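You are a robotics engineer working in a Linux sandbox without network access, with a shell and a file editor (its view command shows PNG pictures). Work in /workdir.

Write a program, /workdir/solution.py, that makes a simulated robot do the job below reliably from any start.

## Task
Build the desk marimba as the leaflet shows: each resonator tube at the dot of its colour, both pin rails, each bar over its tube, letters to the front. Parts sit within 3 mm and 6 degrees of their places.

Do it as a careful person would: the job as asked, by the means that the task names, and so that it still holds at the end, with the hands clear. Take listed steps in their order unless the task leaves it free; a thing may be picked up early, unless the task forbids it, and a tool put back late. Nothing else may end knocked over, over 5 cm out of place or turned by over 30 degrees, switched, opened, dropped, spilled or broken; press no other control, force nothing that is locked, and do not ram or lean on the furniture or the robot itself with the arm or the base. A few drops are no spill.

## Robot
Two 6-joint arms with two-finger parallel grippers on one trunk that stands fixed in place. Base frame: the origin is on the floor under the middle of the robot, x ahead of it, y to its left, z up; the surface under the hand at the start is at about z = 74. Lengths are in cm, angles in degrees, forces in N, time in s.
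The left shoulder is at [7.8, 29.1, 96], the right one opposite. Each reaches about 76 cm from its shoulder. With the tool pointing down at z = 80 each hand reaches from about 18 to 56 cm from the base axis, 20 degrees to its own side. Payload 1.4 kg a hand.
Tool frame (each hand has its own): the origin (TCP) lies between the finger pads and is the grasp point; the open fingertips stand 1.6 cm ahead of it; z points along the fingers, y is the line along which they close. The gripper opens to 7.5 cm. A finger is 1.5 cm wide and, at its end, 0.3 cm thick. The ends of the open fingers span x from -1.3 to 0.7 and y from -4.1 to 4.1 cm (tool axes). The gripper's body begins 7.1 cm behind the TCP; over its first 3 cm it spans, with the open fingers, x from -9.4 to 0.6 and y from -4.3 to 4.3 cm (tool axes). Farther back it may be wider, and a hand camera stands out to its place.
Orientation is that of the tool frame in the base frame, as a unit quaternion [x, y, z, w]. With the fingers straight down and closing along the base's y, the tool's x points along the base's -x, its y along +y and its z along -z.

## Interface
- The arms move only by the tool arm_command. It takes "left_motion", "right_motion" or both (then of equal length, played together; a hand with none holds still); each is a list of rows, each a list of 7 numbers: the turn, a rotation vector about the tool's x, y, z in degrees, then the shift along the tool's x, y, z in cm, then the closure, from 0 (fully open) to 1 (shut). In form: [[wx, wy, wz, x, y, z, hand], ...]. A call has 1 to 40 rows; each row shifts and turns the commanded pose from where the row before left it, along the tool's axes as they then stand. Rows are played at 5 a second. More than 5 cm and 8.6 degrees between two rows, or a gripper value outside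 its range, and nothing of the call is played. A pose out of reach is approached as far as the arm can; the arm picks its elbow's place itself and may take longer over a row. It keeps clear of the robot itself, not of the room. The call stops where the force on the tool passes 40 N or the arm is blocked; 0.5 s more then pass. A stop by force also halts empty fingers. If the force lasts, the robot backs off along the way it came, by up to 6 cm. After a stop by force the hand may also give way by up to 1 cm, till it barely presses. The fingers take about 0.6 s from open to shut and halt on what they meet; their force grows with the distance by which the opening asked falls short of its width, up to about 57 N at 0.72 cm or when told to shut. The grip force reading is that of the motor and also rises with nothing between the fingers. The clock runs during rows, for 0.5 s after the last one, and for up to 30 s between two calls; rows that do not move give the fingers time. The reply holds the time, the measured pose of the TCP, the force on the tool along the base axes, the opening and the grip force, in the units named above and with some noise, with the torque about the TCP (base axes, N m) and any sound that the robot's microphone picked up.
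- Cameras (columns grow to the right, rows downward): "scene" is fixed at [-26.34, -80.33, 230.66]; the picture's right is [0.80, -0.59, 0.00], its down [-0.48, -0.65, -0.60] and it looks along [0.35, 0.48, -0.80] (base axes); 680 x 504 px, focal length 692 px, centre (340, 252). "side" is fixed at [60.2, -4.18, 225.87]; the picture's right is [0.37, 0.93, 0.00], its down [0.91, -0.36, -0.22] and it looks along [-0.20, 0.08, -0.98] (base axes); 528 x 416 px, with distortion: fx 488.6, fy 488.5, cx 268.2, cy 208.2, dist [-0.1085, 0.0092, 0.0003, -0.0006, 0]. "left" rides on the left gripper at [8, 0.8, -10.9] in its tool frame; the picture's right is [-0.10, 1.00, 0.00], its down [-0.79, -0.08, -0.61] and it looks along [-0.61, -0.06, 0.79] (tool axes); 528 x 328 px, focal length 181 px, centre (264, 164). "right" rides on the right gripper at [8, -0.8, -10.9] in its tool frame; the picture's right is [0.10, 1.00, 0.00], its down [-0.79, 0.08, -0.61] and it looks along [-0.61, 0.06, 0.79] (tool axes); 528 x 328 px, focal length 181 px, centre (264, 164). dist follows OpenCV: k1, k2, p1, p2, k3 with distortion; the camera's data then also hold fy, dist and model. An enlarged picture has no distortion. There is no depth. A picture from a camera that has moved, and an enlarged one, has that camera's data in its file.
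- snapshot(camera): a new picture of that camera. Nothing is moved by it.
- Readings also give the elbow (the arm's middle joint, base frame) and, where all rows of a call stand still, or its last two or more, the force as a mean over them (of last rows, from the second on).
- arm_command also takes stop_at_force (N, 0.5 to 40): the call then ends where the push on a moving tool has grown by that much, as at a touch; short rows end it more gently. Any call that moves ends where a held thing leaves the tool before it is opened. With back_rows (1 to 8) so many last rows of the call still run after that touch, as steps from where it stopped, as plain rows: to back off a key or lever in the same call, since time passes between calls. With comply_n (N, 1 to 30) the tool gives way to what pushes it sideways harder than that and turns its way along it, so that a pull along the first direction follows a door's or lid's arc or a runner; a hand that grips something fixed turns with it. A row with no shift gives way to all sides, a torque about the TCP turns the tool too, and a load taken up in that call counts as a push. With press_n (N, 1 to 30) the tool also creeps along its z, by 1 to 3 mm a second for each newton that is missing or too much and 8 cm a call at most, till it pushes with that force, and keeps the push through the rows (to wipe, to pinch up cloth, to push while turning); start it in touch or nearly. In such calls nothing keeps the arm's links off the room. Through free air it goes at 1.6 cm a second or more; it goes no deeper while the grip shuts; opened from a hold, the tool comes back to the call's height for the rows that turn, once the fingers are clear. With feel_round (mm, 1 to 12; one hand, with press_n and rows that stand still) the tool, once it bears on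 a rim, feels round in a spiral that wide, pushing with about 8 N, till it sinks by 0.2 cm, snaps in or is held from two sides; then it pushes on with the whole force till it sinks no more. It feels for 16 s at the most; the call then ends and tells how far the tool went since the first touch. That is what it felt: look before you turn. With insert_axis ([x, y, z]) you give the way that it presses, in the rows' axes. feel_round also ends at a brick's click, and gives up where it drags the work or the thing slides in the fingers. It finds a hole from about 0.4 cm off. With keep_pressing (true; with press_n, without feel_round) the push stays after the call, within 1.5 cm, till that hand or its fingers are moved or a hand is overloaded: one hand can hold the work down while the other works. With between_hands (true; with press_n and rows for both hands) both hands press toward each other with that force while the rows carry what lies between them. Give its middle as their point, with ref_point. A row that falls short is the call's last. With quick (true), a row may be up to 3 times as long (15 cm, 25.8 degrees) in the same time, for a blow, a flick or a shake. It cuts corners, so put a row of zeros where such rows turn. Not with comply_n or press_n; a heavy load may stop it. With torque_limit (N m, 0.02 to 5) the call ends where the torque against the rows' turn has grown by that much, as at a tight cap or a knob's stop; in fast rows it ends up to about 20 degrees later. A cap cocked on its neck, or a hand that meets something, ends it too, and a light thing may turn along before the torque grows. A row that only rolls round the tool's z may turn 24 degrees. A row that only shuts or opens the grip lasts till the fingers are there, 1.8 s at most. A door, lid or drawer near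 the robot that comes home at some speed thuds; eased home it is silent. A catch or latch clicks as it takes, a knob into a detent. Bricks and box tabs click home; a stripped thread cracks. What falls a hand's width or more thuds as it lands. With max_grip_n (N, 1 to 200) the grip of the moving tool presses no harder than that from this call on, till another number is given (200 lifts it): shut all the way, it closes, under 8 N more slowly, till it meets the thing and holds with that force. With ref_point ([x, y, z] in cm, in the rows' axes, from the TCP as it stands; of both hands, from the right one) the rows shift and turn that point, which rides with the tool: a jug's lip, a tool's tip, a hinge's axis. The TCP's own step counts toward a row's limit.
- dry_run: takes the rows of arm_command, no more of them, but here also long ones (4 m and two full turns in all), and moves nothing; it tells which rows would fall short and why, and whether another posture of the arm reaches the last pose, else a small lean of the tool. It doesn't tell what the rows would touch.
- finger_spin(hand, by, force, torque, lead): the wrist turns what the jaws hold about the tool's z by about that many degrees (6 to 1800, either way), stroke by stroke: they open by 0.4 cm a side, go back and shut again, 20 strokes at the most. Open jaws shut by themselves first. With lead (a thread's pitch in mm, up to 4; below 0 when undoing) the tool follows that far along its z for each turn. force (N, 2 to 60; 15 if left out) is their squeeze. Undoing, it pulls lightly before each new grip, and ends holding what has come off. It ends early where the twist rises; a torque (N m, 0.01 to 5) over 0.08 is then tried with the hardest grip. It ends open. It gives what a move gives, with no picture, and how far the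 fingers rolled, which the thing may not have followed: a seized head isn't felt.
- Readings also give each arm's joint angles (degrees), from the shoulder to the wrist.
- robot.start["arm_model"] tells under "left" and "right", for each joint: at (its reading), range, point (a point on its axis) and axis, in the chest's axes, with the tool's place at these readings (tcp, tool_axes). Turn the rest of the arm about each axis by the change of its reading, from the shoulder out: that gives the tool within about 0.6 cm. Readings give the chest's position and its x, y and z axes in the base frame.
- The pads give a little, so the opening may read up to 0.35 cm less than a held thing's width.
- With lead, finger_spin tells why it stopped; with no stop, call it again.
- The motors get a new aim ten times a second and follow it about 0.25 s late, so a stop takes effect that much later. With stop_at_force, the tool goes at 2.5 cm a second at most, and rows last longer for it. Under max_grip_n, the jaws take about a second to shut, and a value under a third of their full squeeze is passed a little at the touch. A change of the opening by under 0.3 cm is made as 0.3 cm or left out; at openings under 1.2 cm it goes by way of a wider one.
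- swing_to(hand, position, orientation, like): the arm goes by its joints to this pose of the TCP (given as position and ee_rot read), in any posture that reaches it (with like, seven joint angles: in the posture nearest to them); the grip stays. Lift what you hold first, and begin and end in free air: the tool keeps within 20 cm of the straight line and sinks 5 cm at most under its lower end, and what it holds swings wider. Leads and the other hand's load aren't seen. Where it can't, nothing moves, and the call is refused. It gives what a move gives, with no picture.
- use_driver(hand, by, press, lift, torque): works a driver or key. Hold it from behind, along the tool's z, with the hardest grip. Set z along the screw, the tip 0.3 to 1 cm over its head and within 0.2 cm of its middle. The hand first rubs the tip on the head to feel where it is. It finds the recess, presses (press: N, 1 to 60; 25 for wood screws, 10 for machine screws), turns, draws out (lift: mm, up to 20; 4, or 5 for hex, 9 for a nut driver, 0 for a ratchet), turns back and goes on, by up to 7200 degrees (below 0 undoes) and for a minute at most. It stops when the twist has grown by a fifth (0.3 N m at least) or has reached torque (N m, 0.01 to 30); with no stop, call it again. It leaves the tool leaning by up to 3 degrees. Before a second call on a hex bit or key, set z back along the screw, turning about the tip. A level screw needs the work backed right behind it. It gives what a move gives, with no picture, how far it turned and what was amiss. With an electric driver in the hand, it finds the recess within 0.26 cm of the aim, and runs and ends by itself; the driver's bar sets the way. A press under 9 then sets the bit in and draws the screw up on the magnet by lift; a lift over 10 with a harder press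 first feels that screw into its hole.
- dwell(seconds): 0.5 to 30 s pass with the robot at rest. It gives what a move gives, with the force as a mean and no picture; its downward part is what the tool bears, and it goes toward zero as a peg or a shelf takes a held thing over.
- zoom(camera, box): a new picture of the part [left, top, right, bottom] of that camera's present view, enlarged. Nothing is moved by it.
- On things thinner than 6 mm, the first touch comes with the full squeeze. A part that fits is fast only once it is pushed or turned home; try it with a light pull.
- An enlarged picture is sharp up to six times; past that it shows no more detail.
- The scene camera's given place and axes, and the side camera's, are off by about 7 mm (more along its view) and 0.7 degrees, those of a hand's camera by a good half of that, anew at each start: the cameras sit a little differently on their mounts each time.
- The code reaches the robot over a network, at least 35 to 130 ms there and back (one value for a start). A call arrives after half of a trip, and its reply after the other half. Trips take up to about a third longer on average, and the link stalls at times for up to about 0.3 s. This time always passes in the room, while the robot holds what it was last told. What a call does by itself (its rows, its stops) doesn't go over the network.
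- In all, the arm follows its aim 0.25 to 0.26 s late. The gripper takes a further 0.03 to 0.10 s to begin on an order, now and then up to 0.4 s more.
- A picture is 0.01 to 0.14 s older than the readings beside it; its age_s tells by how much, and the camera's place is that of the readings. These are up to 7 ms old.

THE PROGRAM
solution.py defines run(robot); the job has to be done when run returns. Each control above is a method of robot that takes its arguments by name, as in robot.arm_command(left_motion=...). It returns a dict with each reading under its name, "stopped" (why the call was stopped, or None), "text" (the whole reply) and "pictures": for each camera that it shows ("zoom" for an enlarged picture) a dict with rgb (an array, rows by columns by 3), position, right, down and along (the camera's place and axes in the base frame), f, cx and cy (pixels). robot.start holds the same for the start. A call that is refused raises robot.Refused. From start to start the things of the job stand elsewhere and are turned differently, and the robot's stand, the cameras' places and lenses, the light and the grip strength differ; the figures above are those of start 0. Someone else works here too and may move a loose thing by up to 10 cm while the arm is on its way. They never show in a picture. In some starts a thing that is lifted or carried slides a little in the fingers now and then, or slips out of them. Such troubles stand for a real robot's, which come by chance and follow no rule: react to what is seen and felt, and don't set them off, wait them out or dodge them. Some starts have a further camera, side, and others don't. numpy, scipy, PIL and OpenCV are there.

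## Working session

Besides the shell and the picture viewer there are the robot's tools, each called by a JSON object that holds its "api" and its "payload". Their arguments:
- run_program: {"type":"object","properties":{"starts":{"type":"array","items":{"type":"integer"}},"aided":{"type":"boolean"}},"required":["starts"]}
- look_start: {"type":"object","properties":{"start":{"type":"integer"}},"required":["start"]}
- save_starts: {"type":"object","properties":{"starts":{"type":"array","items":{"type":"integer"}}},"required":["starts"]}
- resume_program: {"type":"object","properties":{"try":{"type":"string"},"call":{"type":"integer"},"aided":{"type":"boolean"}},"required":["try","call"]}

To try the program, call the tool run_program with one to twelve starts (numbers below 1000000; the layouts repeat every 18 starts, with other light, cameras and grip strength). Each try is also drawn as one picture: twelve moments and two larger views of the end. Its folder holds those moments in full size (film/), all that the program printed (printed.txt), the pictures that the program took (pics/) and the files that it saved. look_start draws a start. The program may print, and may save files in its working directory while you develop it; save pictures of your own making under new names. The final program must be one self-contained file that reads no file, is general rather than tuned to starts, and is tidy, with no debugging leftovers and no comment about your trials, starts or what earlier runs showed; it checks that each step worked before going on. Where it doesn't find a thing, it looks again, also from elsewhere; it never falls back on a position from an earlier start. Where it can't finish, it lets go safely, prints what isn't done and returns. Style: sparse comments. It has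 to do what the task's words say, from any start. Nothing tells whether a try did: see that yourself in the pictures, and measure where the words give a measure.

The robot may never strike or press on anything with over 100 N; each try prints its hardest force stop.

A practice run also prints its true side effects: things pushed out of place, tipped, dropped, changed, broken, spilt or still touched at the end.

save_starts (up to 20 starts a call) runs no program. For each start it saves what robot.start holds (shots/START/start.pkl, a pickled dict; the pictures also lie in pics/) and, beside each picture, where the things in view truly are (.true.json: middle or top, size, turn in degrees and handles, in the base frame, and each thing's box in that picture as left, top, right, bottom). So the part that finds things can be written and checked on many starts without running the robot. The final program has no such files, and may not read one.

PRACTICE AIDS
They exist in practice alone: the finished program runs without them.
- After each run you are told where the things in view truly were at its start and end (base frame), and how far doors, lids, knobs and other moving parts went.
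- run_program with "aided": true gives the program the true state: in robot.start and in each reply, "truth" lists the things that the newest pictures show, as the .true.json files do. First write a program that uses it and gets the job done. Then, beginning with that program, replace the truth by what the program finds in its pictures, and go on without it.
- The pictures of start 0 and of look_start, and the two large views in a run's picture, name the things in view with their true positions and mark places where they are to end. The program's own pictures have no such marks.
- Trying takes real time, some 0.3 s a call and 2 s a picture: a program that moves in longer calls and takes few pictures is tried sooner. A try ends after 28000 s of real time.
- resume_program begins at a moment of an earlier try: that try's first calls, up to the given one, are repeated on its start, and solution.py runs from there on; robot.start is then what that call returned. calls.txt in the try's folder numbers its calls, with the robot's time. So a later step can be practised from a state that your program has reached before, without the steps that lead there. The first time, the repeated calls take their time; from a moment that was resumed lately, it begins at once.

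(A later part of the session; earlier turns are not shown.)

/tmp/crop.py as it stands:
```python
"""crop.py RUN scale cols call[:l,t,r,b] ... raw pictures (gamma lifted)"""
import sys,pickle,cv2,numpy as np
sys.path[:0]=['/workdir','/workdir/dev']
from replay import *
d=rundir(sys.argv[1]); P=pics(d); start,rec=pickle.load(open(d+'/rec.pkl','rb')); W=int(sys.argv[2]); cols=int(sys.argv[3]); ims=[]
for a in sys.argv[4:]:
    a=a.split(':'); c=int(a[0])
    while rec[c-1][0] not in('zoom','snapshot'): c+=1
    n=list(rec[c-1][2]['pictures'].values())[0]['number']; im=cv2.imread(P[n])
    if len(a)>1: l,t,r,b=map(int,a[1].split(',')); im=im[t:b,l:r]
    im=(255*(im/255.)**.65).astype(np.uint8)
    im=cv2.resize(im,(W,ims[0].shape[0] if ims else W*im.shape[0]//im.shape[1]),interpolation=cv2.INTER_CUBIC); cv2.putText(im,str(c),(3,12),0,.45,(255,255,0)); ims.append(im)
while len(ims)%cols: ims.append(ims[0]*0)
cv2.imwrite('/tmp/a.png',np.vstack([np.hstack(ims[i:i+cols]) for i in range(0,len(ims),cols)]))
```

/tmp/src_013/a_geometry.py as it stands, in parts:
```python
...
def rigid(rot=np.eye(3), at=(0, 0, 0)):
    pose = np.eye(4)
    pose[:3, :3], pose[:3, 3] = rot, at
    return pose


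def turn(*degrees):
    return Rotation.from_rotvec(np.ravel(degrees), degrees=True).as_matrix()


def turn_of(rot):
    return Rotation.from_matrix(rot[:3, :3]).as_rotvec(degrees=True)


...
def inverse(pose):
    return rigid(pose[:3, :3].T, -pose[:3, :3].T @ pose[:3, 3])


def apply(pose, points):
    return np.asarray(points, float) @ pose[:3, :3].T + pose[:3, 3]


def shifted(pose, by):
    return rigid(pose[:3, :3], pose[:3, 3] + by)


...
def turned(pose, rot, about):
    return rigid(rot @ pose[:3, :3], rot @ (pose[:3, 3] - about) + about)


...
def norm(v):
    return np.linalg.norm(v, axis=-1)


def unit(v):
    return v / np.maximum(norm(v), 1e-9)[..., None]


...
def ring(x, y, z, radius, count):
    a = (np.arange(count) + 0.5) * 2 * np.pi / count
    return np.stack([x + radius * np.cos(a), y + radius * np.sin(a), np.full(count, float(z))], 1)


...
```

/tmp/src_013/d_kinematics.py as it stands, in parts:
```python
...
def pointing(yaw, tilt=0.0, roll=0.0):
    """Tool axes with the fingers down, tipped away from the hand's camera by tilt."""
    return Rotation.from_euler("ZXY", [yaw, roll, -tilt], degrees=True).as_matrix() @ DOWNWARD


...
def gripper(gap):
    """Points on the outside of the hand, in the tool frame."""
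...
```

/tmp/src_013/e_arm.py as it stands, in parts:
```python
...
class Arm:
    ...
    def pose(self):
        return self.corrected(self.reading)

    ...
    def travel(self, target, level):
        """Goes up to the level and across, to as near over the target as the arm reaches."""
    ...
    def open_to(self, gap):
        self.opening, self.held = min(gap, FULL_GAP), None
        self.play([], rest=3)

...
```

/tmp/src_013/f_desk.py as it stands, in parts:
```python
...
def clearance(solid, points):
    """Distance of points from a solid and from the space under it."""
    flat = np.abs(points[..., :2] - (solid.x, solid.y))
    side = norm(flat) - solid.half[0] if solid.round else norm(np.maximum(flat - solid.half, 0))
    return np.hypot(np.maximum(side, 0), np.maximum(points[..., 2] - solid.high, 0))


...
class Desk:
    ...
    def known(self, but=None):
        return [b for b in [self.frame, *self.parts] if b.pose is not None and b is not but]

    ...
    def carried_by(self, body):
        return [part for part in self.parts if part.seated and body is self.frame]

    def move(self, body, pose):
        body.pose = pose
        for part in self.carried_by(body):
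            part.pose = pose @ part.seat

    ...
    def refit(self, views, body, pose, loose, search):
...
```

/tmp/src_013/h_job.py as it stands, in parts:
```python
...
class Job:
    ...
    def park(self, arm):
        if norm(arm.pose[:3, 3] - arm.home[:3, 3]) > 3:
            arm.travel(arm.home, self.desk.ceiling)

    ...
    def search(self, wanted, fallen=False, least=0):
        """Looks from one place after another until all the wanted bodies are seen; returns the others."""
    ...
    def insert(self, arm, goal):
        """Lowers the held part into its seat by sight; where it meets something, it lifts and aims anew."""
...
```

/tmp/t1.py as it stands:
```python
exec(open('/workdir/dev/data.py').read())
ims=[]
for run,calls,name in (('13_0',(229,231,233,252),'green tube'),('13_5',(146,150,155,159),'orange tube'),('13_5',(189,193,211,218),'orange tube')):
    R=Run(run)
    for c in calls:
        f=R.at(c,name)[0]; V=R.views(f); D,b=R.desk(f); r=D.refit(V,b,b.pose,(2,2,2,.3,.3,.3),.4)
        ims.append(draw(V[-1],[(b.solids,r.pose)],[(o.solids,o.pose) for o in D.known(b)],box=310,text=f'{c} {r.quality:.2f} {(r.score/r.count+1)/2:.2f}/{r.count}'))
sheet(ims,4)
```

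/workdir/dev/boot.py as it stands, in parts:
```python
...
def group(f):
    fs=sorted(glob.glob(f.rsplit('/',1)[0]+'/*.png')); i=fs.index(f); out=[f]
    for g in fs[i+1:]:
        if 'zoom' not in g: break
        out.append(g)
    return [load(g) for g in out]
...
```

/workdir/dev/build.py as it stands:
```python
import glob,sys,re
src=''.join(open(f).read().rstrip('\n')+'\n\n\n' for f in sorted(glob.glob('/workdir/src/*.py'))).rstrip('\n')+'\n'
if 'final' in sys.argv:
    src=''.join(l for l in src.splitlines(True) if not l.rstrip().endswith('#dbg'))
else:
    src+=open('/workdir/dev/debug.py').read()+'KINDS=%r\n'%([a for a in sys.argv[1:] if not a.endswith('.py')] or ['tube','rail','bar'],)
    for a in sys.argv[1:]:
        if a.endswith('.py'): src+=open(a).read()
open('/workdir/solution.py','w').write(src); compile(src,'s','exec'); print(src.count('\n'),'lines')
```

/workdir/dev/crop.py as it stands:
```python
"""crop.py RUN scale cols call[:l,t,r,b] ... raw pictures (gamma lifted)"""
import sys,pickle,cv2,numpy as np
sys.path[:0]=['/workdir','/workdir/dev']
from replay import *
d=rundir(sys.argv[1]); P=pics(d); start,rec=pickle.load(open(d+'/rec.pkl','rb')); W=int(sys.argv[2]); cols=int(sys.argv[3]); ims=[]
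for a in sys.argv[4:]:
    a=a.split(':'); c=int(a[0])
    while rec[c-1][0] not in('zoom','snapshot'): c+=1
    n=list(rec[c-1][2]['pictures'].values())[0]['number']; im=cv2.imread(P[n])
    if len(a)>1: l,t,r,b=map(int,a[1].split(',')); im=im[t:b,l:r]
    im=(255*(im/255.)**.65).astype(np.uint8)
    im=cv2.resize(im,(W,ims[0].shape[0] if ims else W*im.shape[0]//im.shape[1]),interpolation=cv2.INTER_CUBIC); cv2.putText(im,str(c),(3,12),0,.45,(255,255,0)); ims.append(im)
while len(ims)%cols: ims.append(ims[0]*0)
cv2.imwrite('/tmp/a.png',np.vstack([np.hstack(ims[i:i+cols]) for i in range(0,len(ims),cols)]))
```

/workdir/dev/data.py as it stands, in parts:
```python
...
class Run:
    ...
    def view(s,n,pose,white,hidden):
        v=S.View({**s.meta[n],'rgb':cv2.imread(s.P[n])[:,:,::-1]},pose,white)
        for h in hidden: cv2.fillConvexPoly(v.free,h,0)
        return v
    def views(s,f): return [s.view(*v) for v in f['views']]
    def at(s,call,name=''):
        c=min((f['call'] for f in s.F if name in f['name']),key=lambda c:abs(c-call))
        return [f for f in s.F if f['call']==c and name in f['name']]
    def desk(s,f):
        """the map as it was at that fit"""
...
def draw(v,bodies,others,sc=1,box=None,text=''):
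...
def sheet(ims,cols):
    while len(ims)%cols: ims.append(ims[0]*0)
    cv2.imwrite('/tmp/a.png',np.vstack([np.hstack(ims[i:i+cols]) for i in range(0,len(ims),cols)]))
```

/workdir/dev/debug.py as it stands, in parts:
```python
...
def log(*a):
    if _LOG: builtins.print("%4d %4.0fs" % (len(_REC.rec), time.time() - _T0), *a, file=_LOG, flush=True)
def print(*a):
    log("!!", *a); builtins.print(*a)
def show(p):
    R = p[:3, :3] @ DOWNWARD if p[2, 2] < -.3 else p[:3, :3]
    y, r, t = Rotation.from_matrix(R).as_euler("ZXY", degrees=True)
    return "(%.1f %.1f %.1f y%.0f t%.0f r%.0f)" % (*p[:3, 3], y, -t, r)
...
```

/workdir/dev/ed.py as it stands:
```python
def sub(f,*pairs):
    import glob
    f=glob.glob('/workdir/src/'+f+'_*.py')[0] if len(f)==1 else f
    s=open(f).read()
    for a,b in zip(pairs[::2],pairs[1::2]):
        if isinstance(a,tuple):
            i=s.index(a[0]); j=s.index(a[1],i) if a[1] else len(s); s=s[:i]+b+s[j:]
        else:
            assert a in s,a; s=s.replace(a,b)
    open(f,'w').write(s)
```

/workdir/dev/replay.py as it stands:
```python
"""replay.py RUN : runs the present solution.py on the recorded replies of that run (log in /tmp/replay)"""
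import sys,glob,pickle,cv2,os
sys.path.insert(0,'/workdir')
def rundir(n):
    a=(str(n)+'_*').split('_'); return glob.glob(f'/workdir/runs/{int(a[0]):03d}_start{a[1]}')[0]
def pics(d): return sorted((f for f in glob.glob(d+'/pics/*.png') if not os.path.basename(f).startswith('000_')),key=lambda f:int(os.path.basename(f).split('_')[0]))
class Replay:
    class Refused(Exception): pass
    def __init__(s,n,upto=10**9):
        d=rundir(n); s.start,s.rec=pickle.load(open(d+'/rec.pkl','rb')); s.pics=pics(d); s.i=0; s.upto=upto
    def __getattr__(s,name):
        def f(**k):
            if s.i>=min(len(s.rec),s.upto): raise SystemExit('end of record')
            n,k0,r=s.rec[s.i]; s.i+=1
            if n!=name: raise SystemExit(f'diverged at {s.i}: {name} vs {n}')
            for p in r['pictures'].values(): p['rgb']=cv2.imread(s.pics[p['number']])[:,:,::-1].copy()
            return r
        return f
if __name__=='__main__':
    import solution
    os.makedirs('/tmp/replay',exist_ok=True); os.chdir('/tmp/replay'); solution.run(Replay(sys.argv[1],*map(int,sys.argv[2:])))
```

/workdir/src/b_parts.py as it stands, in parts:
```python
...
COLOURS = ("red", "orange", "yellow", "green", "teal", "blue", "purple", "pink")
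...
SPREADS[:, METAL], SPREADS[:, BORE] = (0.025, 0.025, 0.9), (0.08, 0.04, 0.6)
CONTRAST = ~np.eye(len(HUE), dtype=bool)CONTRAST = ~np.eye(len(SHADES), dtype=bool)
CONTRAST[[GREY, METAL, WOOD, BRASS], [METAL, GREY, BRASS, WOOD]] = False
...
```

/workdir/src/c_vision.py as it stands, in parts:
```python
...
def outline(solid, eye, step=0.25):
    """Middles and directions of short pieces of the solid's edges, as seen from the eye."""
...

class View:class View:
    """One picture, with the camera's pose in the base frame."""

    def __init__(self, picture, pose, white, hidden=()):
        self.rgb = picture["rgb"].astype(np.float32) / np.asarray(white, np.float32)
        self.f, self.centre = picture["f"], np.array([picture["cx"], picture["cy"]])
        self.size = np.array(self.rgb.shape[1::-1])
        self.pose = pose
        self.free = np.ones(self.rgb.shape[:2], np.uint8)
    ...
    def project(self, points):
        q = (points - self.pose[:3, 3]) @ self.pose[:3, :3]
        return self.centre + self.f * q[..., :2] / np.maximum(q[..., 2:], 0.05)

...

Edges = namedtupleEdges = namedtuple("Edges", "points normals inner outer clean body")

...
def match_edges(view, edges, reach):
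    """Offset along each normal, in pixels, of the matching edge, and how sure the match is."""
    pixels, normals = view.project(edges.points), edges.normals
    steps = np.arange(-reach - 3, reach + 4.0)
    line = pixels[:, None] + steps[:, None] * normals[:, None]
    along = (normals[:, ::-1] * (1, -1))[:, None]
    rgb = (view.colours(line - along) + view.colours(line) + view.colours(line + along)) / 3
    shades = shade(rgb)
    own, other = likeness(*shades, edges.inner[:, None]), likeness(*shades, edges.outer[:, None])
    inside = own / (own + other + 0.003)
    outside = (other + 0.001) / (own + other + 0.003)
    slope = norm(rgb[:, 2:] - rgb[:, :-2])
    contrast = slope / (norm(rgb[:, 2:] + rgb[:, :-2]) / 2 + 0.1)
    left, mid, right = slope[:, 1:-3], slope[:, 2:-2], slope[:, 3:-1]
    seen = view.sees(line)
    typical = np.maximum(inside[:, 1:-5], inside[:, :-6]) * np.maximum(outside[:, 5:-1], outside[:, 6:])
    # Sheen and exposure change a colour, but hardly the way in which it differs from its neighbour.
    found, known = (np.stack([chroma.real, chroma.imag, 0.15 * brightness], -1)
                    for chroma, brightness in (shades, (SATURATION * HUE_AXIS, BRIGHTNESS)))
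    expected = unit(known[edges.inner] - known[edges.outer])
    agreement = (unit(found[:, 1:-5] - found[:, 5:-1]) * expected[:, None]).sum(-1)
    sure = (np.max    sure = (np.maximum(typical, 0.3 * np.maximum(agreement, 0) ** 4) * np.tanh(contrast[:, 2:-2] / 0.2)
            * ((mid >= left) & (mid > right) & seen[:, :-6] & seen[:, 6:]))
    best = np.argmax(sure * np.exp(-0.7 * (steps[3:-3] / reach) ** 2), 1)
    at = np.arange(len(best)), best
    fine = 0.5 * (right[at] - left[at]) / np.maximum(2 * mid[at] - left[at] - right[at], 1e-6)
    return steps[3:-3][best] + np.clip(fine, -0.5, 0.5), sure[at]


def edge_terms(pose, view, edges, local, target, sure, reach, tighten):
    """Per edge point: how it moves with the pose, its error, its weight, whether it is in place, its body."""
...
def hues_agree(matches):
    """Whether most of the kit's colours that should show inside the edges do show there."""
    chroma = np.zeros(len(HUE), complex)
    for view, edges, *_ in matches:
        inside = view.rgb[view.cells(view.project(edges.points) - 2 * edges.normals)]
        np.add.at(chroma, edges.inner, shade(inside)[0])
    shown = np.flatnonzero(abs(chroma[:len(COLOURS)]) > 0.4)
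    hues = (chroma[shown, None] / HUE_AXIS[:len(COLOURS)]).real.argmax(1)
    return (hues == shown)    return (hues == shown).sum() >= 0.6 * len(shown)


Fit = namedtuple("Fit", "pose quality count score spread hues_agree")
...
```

View /tmp/a.png

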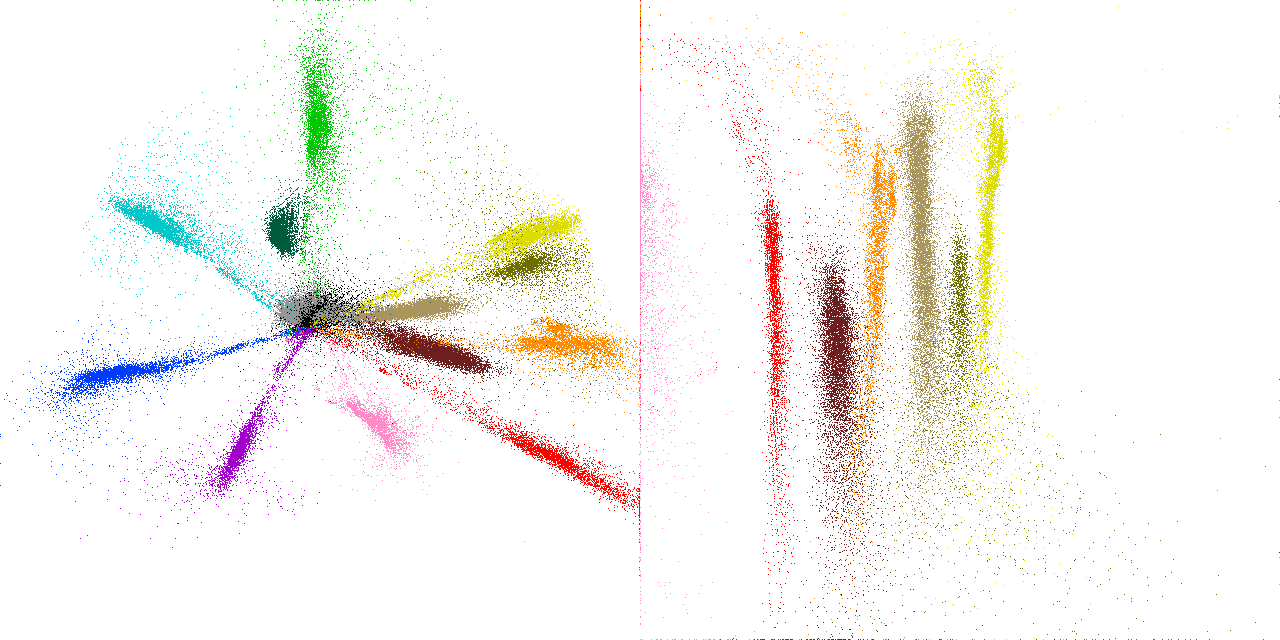

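```bash
cd /workdir && python3 - <<'E'
import sys; sys.path.insert(0,'/workdir/dev')
from ed import sub
sub('b','dtype=bool)CONTRAST = ~np.eye(len(SHADES), dtype=bool)','dtype=bool)')
sub('c','class View:class View:','class View:','Edges = namedtupleEdges = namedtuple','Edges = namedtuple','    sure = (np.max    sure = (np.max','    sure = (np.max','    return (hues == shown)    return (hues == shown)','    return (hues == shown)')
sub('/workdir/dev/ed.py','s=s[:i]+b+s[j:]','s=s[:i]+(b[:-len(a[1])] if a[1] and b.endswith(a[1]) else b)+s[j:]')
E
python3 dev/build.py && python3 /tmp/t1.py
```

```text
1456 lines
```

View /tmp/a.png

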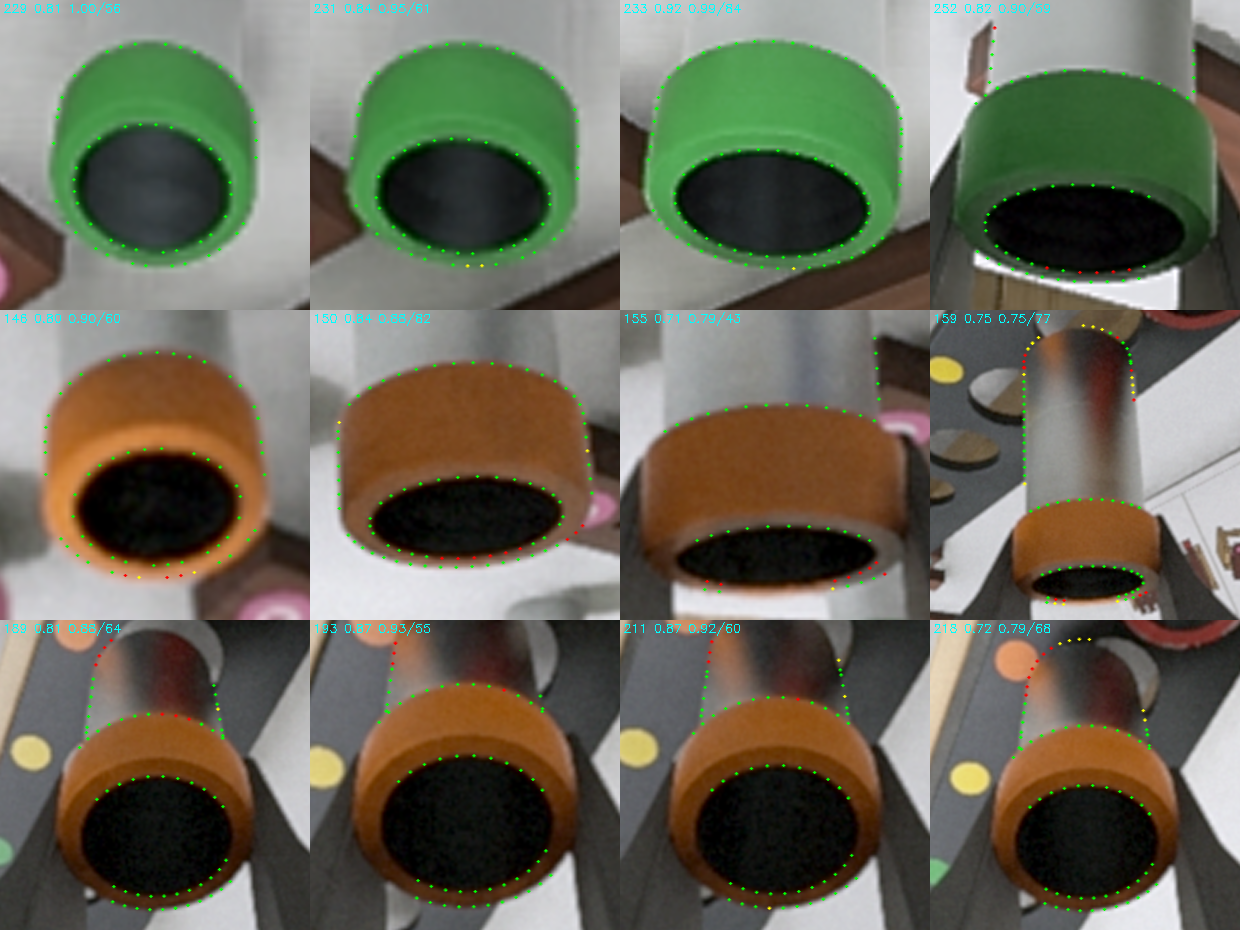

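```bash
cd /workdir && cat > /tmp/t1.py <<'E'
exec(open('/workdir/dev/data.py').read())
ims=[]
for run,calls,name in (('13_5',(201,218),'frame'),):
    R=Run(run)
    for c in calls:
        f=R.at(c,name)[0]; V=R.views(f); D,b=R.desk(f); r=D.refit(V,b,b.pose,(1,1,1,.3,.3,.3),.5); D.move(b,r.pose); t=D.tubes[1]
        print((S.inverse(r.pose@t.seat)@t.pose)[:3,3]-[0,0,t.entry])
        ims.append(draw(V[-1],[(o.solids,o.pose) for o in (b,t,D.tubes[0])],[],sc=2,text=f'{c} {r.quality:.2f} {(r.score/r.count+1)/2:.2f}/{r.count}')[:,250:890])
sheet(ims,2)
E
python3 /tmp/t1.py
```

```text
[ 0.02 -0.03  0.06]
[-0.13 -0.08  0.  ]
```

View /tmp/a.png

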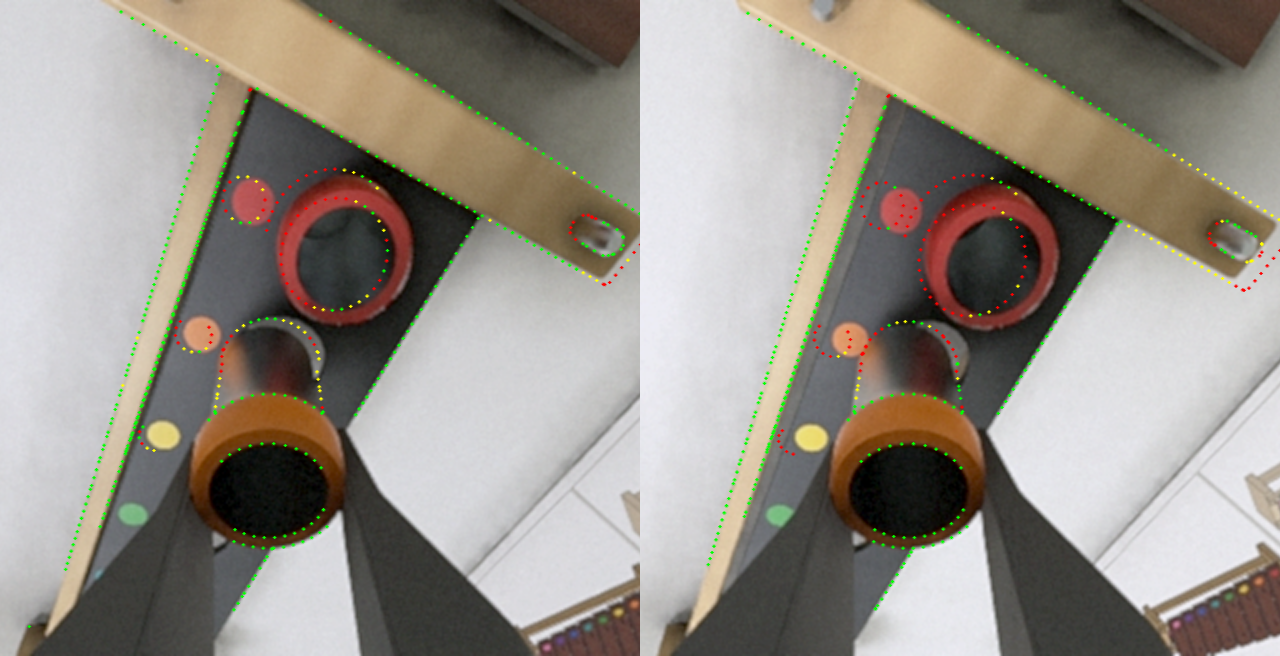

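```bash
cd /workdir && cat > dev/bench_frame.py <<'E'
exec(open('/workdir/dev/data.py').read())
import os,time
from multiprocessing import Pool
def one(run):
    R=Run(run); rng=np.random.default_rng(1); out={}
    calls=[int(l.split()[0]) for l in open(rundir(run)+'/log.txt') if 'offsets' in l][::4]
    for c in calls:
        f=R.at(c,'frame')[-1]; V=R.views(f); D,b=R.desk(f); tip=S.apply(V[0].pose,(0,-2,16)); res=[]
        for i in range(4):
            p=S.shifted(S.turned(f['pose'],S.turn(rng.normal(0,.7,3)),tip),rng.normal(0,.25,3)); r=D.refit(V,b,p,(1,1,1,.3,.3,.3),.5)
            res.append([*S.apply(S.inverse(r.pose),tip),r.quality])
        out[run,c]=np.array(res)
    return out
t=time.time(); O={}
for o in Pool(2).map(one,sys.argv[1:] or ['13_0','13_1','13_5','13_12'],1): O.update(o)
E={k:np.linalg.norm(v[:,:2]-v[v[:,3].argmax(),:2],axis=1) for k,v in O.items()}; e=np.concatenate(list(E.values())); q=np.array([v[:,3].max() for v in O.values()])
print(len(O),'>.03 %.3f >.06 %.3f >.12 %.3f'%tuple((e>x).mean() for x in(.03,.06,.12)),'q',np.percentile(q,(0,5,25,50)),'%.0fs'%(time.time()-t))
print([(k[0],k[1],round(E[k].max(),2)) for k in sorted(E,key=lambda k:-E[k].max())[:6]],[(k,round(O[k][:,3].max(),2)) for k in sorted(O,key=lambda k:O[k][:,3].max())[:4]])
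E
export OMP_NUM_THREADS=1 OPENBLAS_NUM_THREADS=1; python3 dev/bench_frame.py | sed 's/np.float64//g'; python3 - <<'E'
import sys; sys.path.insert(0,'/workdir/dev')
from ed import sub
sub('c',('def outline(','    levels = (solid.high'),'''def outline(solid, eye, step=0.25):
    """The solid's edges as seen from the eye, each as the middles and directions of its short pieces."""
    edges, base = [], (solid.x, solid.y, 0)

    def line(a, b):
        a, b = np.add(a, base), np.add(b, base)
        count = 1 + int(norm(b - a) / step)
        edges.append((a + np.outer((np.arange(count) + 0.5) / count, b - a), np.tile((b - a) / count, (count, 1))))

    def circle(x, y, z, radius):
        rim = ring(x, y, z, radius, max(14, int(2 * np.pi * radius / step)))
        edges.append((rim + base, (rim - (x, y, z))[:, [1, 0, 2]] * (-1, 1, 0) * 2 * np.pi / len(rim)))

''','    return np.vstack(points) + (solid.x, solid.y, 0), np.vstack(pieces)','    return edges',
'"points normals inner outer clean body"','"points normals inner outer clean body worth"',
('    Bodies and others are lists','    pixels = view.project(points)'),'''    Bodies and others are lists of (solids, pose); others only hide or back the edges.
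    The points of a long edge are worth less each, as they tend to be mistaken together.
    """
    eye = view.pose[:3, 3]
    placed = [(solid, pose) for solids, pose in bodies for solid in solids]
    lines = [(apply(pose, middles), directions @ pose[:3, :3].T, np.full(len(middles), number))
             for number, (solid, pose) in enumerate(placed)
             for middles, directions in outline(solid, apply(inverse(pose), eye))]
    points, pieces, owners = map(np.concatenate, zip(*lines))
    line = np.repeat(np.arange(len(lines)), [len(middles) for middles, _, _ in lines])
''',
'points, pixels, owners = points[keep], pixels[keep], owners[keep]','points, pixels, owners, line = points[keep], pixels[keep], owners[keep], line[keep]',
'''    return Edges(*(column[keep] for column in (points, normals, material[0], material[3], clean, body)))''','''    worth = 1.5 / (1 + np.bincount(line, keep)[line] / 16)
    return Edges(*(column[keep] for column in (points, normals, material[0], material[3], clean, body, worth)))''',
'    weight = sure / (1','    weight = edges.worth * sure / (1',
('    pulls = unit(rows[:, 3:])','def probes'),'''    worth = np.concatenate([edges.worth for _, edges, *_ in matches])
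    pulls = unit(rows[:, 3:]) * np.sqrt(worth)[:, None]
    shares = np.linalg.solve(pulls.T @ pulls + 2 * np.eye(3), pulls[close].T @ pulls[close] + 1.3 * np.eye(3))
    quality = min(np.average(close, weights=worth), 1.4 * np.linalg.eigvals(shares).real.min())
    return Fit(pose, quality, len(close), worth @ (2 * close - 1), np.linalg.inv(lhs), hues_agree(matches))


''')
E
python3 dev/build.py; python3 dev/bench_frame.py| sed 's/np.float64//g'
```

```text
114 >.03 0.064 >.06 0.018 >.12 0.004 q [0.56 0.65 0.76 0.83] 55s
[('13_5', 220, (0.34)), ('13_5', 356, (0.33)), ('13_12', 478, (0.11)), ('13_0', 263, (0.07)), ('13_12', 427, (0.06)), ('13_0', 593, (0.06))] [(('13_1', 570), (0.56)), (('13_5', 454), (0.59)), (('13_12', 560), (0.63)), (('13_5', 329), (0.63))]
1459 lines
114 >.03 0.077 >.06 0.026 >.12 0.004 q [0.55 0.68 0.75 0.82] 58s
[('13_5', 369, (0.41)), ('13_5', 220, (0.32)), ('13_0', 605, (0.1)), ('13_0', 549, (0.09)), ('13_12', 151, (0.07)), ('13_0', 579, (0.07))] [(('13_5', 454), (0.55)), (('13_5', 329), (0.57)), (('13_5', 208), (0.62)), (('13_1', 570), (0.64))]
```

```bash
cd /workdir && cat > dev/show_fit.py <<'E'
"""show_fit.py cols scale search RUN:call[:name] ... refit with the present code"""
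exec(open('/workdir/dev/data.py').read())
ims=[]; get=functools.cache(Run)
for a in sys.argv[4:]:
    run,c,name=(a.split(':')+['frame'])[:3]; R=get(run)
    f=R.at(int(c),name)[-1]; V=R.views(f); D,b=R.desk(f); r=D.refit(V,b,b.pose,(1,1,1,.3,.3,.3),float(sys.argv[3])); D.move(b,r.pose); own=[b,*D.carried_by(b)]
    ims.append(draw(V[-1],[(o.solids,o.pose) for o in own],[(o.solids,o.pose) for o in D.known() if o not in own],sc=float(sys.argv[2]),text=f'{a} {r.quality:.2f}/{r.count}'))
sheet(ims,int(sys.argv[1]))
E
python3 dev/show_fit.py 2 1.2 .5 13_5:369 13_5:208 13_5:454 13_5:329 13_1:570 13_12:560
```

```text
(no output)
```

View /tmp/a.png

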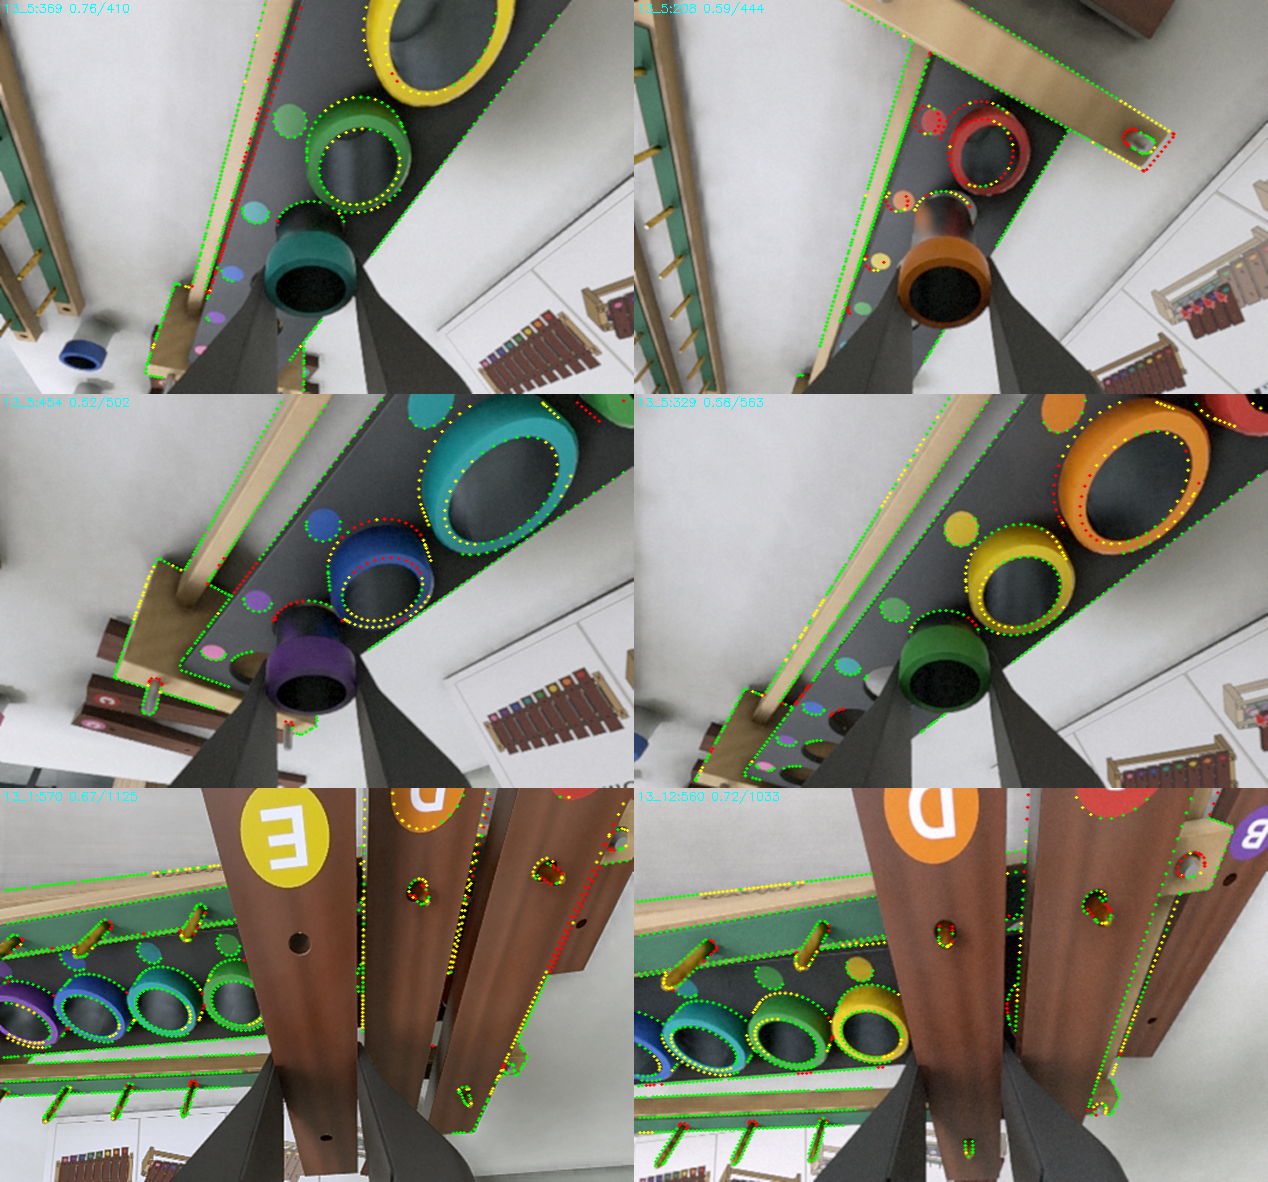

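```bash
cd /workdir && export OMP_NUM_THREADS=1 OPENBLAS_NUM_THREADS=1; python3 - <<'E'
import sys; sys.path.insert(0,'/workdir/dev')
from ed import sub
sub('c','''def edge_terms(pose, view, edges, local, target, sure, reach, tighten):''','''def edge_terms(pose, view, edges, local, target, sure, reach, tighten, plays):''',
'''    close = (sure > 0) & (np.abs(error) < np.hypot(np.maximum(1.0, 0.07 * view.f / q[:, 2]), blur))
''','''    weight *= np.where(edges.inner < len(COLOURS), 1 + min(tighten * reach, 3) ** 2, 1)
    close = (sure > 0) & (np.abs(error) < np.hypot(np.maximum(1, (0.07 + plays[edges.body]) * view.f / q[:, 2]), blur))
''','''    start = pose
    axes''','''    start, plays = pose, np.array([play for _, _, play in bodies])
    axes''','*match, tighten)','*match, tighten, plays)','bodies[owner][2] *','plays[owner] *')
sub('f','0 if part in self.rails else 0.7 * part.play','0 if part in self.rails else 0.1')
E
python3 dev/build.py; python3 dev/bench_frame.py| sed 's/np.float64//g'; python3 dev/crop.py 13_7 620 2 34 39 54 59
```

```text
1460 lines
114 >.03 0.083 >.06 0.026 >.12 0.002 q [0.78 0.8  0.85 0.89] 60s
[('13_5', 369, (0.67)), ('13_0', 579, (0.09)), ('13_12', 151, (0.08)), ('13_0', 593, (0.07)), ('13_0', 635, (0.07)), ('13_0', 605, (0.07))] [(('13_5', 208), (0.78)), (('13_5', 193), (0.78)), (('13_1', 75), (0.79)), (('13_5', 231), (0.8))]
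```

View /tmp/a.png

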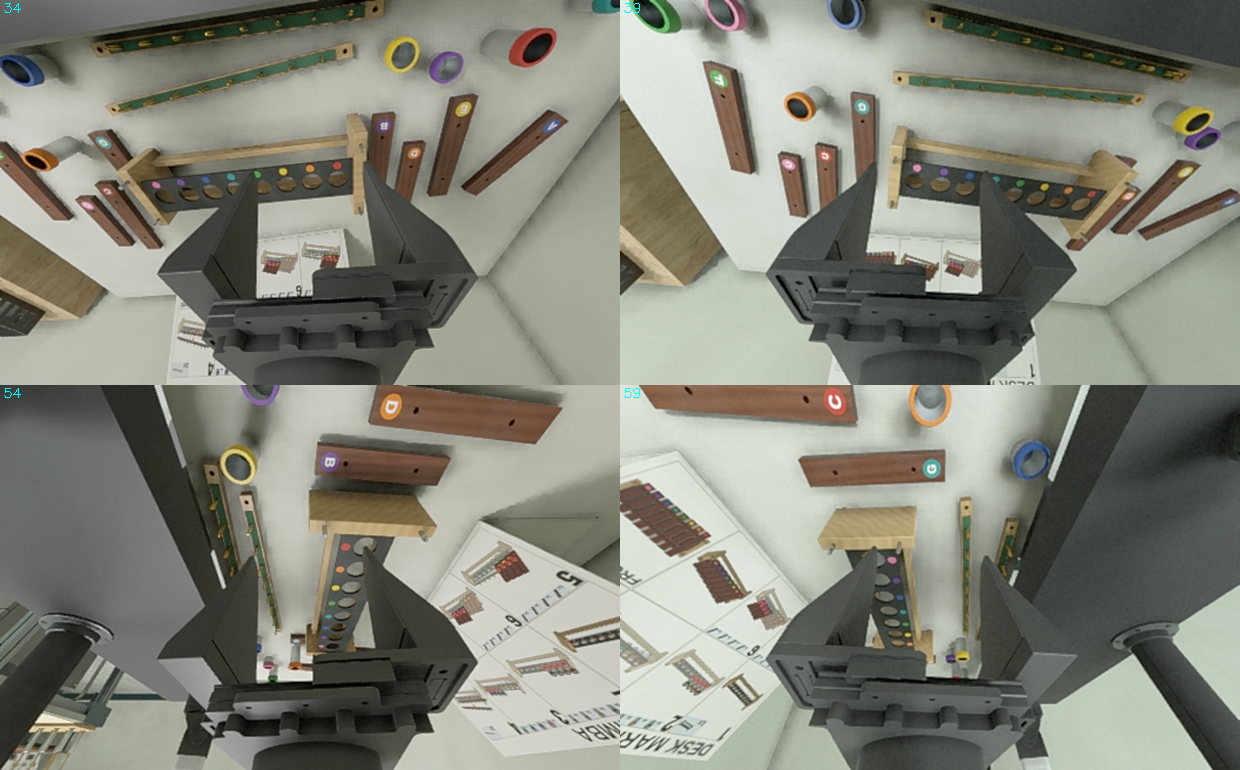

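```bash
cd /workdir && python3 - <<'E'
exec(open('/workdir/dev/data.py').read())
import re
R=Run('13_0'); n=0
for i,(nm,k,r) in enumerate(R.rec):
    if "robot's body" in r['text'] and n<12:
        n+=1; h='left' if 'left_motion' in k else 'right'; p=S.rigid(S.Rotation.from_quat(r[h+'_ee_rot']).as_matrix(),r[h+'_position'])
        g=S.gripper(r[h+'_finger_gap']); c=S.clearance(S.ROBOT_PLATE,S.apply(p,g))
        print(i+1,h,S.show(p),r[h+'_finger_gap'],'clear %.1f'%c.min(),g[c.argmin()],S.apply(p,g[c.argmin()]),r[h+'_ft_force'],re.findall(r'short by [\d.]+',r['text'])[-1:],(r['stopped'] or '')[28:50])
E
```

```text
467 right (20.4 -23.9 86.5 y47 t-19 r-0) 7.5 clear 0.6 [0.65 4.05 1.5 ] [ 16.66 -21.94  85.27] [0.4, -0.4, 0.9] ['short by 0.3'] 
646 right (17.6 12.7 88.1 y94 t9 r24) 2.3 clear 2.4 [ 0.65 -1.45  1.5 ] [18.35 12.34 86.02] [-0.5, -0.4, -1.5] ['short by 1.2'] ): the arm was blocked
656 left (17.9 13.3 88.1 y-90 t9 r-25) 2.67 clear 2.6 [0.65 1.64 1.5 ] [18.72 13.73 85.95] [1.2, -0.3, -2.2] ['short by 1.9'] : the arm was blocked 
665 left (18.0 9.1 88.4 y-90 t-1 r-24) 3.57 clear 3.1 [-1.2  -2.08  1.5 ] [15.49  7.94 87.83] [1.0, -0.4, -0.4] ['short by 1.7'] : the arm was blocked 
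675 right (18.4 9.8 87.2 y95 t21 r24) 2.3 clear 1.6 [0.65 1.45 1.5 ] [16.4   9.58 86.29] [0.4, -0.1, 1.1] ['short by 1.1'] 
677 right (18.2 10.1 86.8 y96 t21 r23) 2.3 clear 1.2 [0.65 1.45 1.5 ] [16.21  9.83 85.88] [2.0, 2.0, 0.2] ['short by 1.9'] 
685 right (18.2 5.5 87.2 y96 t21 r22) 2.3 clear 1.5 [0.65 1.45 1.5 ] [16.32  5.27 86.19] [0.1, 0.5, 0.4] ['short by 1.2'] 
687 right (18.4 5.9 86.9 y96 t22 r21) 2.3 clear 1.2 [0.65 1.45 1.5 ] [16.42  5.68 85.91] [-0.7, 0.7, 1.0] ['short by 1.8'] 
691 right (18.4 1.1 85.2 y95 t11 r24) 2.3 clear 0.0 [0.65 1.45 1.5 ] [16.44  0.62 84.31] [1.1, 0.7, -1.6] [] ): the force on the to
712 right (17.9 9.1 85.8 y94 t10 r27) 2.34 clear 0.3 [0.65 1.47 1.5 ] [15.87  8.57 85.01] [12.7, 0.2, 30.3] ['short by 1.6'] 
714 right (17.9 9.3 86.0 y94 t10 r27) 2.32 clear 0.5 [0.65 1.46 1.5 ] [15.92  8.75 85.23] [10.5, -0.1, 23.1] ['short by 2.1'] 
719 right (17.9 0.9 86.4 y94 t10 r25) 2.31 clear 0.8 [0.65 1.46 1.5 ] [15.9   0.43 85.54] [2.3, -0.5, 5.0] [] ): the force on the to
```

```bash
cd /workdir && cat > /tmp/x.py <<'E'
def _run(robot):
    import re
    job=Job(robot); arm=job.arms[0]; job.park(job.arms[1])
    arm.open_to(6.0)
    arm.travel(rigid(pointing(0,-10),(27,10,92)),86)
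    def dry(poses):
        rows=[]; last=arm.reading
        for p in poses:
            s=inverse(last)@p; last=p; rows.append([*map(float,turn_of(s)),*map(float,s[:3,3]),.2])
        return robot.dry_run(left_motion=rows)["text"]
    first=True
    for y,z in ((5,78),(5,80),(5,83),(5,86),(13,78),(-3,78)):
        out=[]
        for yaw,tilt in ((0,10),(0,0),(0,-10),(0,-20),(0,-30),(-90,0)):
            R=pointing(yaw,tilt); xs=np.arange(25,13.9,-.5)
            t=dry([rigid(R,(x,y,z)) for x in xs])
            if first: log(t); first=False
            m=re.search(r'rows? (\d+)',t)
            out.append((yaw,tilt,float(xs[int(m.group(1))-1]) if m else None,'body' if 'body' in t else ''))
        log(y,z,out)
E
python3 dev/build.py /tmp/x.py
```

```text
1480 lines
```

{"api": "run_program", "payload": {"starts": [7], "aided": true}}

```text
start 7: the program ran to its end; ended at 7 s after 39 calls; force stops 0; side effects: none; picture: runs/014_start7/film.png
truly, at the start (base frame, cm): marimba frame middle [37.7, 1.0, 78.9], turned -90.0 degrees; resonator tube middle [23.0, 37.0, 77.7], turned -105.0 degrees; tone bar middle [47.7, -30.3, 74.7], turned -95.0 degrees; resonator tube middle [29.6, -30.0, 77.2], turned -83.0 degrees; tone bar middle [45.9, 28.9, 74.7], turned -91.0 degrees; resonator tube middle [22.2, 23.5, 76.8], turned -102.0 degrees; tone bar middle [38.8, 35.4, 74.7], turned -88.0 degrees; resonator tube middle [22.3, -44.4, 76.6], turned -77.0 degrees; tone bar middle [36.6, -44.2, 74.7], turned -99.0 degrees; resonator tube middle [19.3, 45.9, 76.3], turned -60.0 degrees; tone bar middle [36.7, -22.9, 74.7], turned -89.0 degrees; resonator tube middle [18.5, -24.2, 76.0], turned -95.0 degrees; tone bar middle [41.1, 46.4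, 74.7], turned -122.0 degrees; resonator tube middle [24.6, 30.2, 75.7], turned -125.0 degrees; tone bar middle [38.6, 23.3, 74.7], turned -91.0 degrees; resonator tube middle [21.1, -38.1, 75.6], turned -65.0 degrees
truly, at the end (base frame, cm): marimba frame middle [37.7, 1.0, 78.9], turned -90.0 degrees; resonator tube middle [23.0, 37.0, 77.7], turned -105.0 degrees; tone bar middle [47.7, -30.3, 74.7], turned -95.0 degrees; resonator tube middle [29.6, -30.0, 77.2], turned -83.0 degrees; tone bar middle [45.9, 28.9, 74.7], turned -91.0 degrees; resonator tube middle [22.2, 23.5, 76.8], turned -102.0 degrees; tone bar middle [38.8, 35.4, 74.7], turned -88.0 degrees; resonator tube middle [22.3, -44.4, 76.6], turned -77.0 degrees; tone bar middle [36.6, -44.2, 74.7], turned -99.0 degrees; resonator tube middle [19.3, 45.9, 76.3], turned -60.0 degrees; tone bar middle [36.7, -22.9, 74.7], turned -89.0 degrees; resonator tube middle [18.5, -24.2, 76.0], turned -95.0 degrees; tone bar middle [41.1, 46.4, 74.7], turned -122.0 degrees; resonator tube middle [24.6, 30.2, 75.7], turned -125.0 degrees; tone bar middle [38.6, 23.3, 74.7], turned -91.0 degrees; resonator tube middle [21.1, -38.1, 75.6], turned -65.0 degrees
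```

```bash
cd /workdir && cut -c1-600 runs/014_start7/log.txt | grep -v TEXT
```

```text
   1    1s travel right (26.0 -38.0 98.0 y-0 t-0 r0) off [-0.21 -0.05  0.09] [-18.  -3. 108.  76.  -1. -18.]
   3    2s travel left (27.0 10.0 92.0 y-0 t-10 r0) off [-0.03  0.28  0.22] [-35.  20.  97.  71.  -5. -34.]
   4    3s left hand would fall short: row 15, 16, 17, 18, 19, 20, 21, 22, 23 (row 15: the arm would meet the robot's body; short by 0.3 cm and 0.0 degrees; no clear posture reaches the last pose from here)
   9    3s 5 78 [(0, 10, 18.0, 'body'), (0, 0, 16.5, 'body'), (0, -10, 16.0, 'body'), (0, -20, 16.0, 'body'), (0, -30, 15.5, 'body'), (-90, 0, 21.5, 'body')]
  15    4s 5 80 [(0, 10, 17.5, 'body'), (0, 0, 16.5, 'body'), (0, -10, 16.5, 'body'), (0, -20, 16.5, 'body'), (0, -30, 17.0, 'body'), (-90, 0, 21.5, 'body')]
  21    5s 5 83 [(0, 10, 17.0, 'body'), (0, 0, 16.5, 'body'), (0, -10, 17.0, 'body'), (0, -20, 17.0, 'body'), (0, -30, 17.0, 'body'), (-90, 0, 20.5, 'body')]
  27    6s 5 86 [(0, 10, 16.5, 'body'), (0, 0, 16.5, 'body'), (0, -10, 16.5, 'body'), (0, -20, 17.0, 'body'), (0, -30, 17.0, 'body'), (-90, 0, 19.5, 'body')]
  33    7s 13 78 [(0, 10, 18.0, 'body'), (0, 0, 16.5, 'body'), (0, -10, 16.5, 'body'), (0, -20, 16.0, 'body'), (0, -30, 15.5, 'body'), (-90, 0, 21.5, 'body')]
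  39    8s -3 78 [(0, 10, 17.5, 'body'), (0, 0, 16.5, 'body'), (0, -10, 16.0, 'body'), (0, -20, 16.0, 'body'), (0, -30, 15.5, 'body'), (-90, 0, 21.0, 'body')]
  39    8s cpu 0.408141605
```

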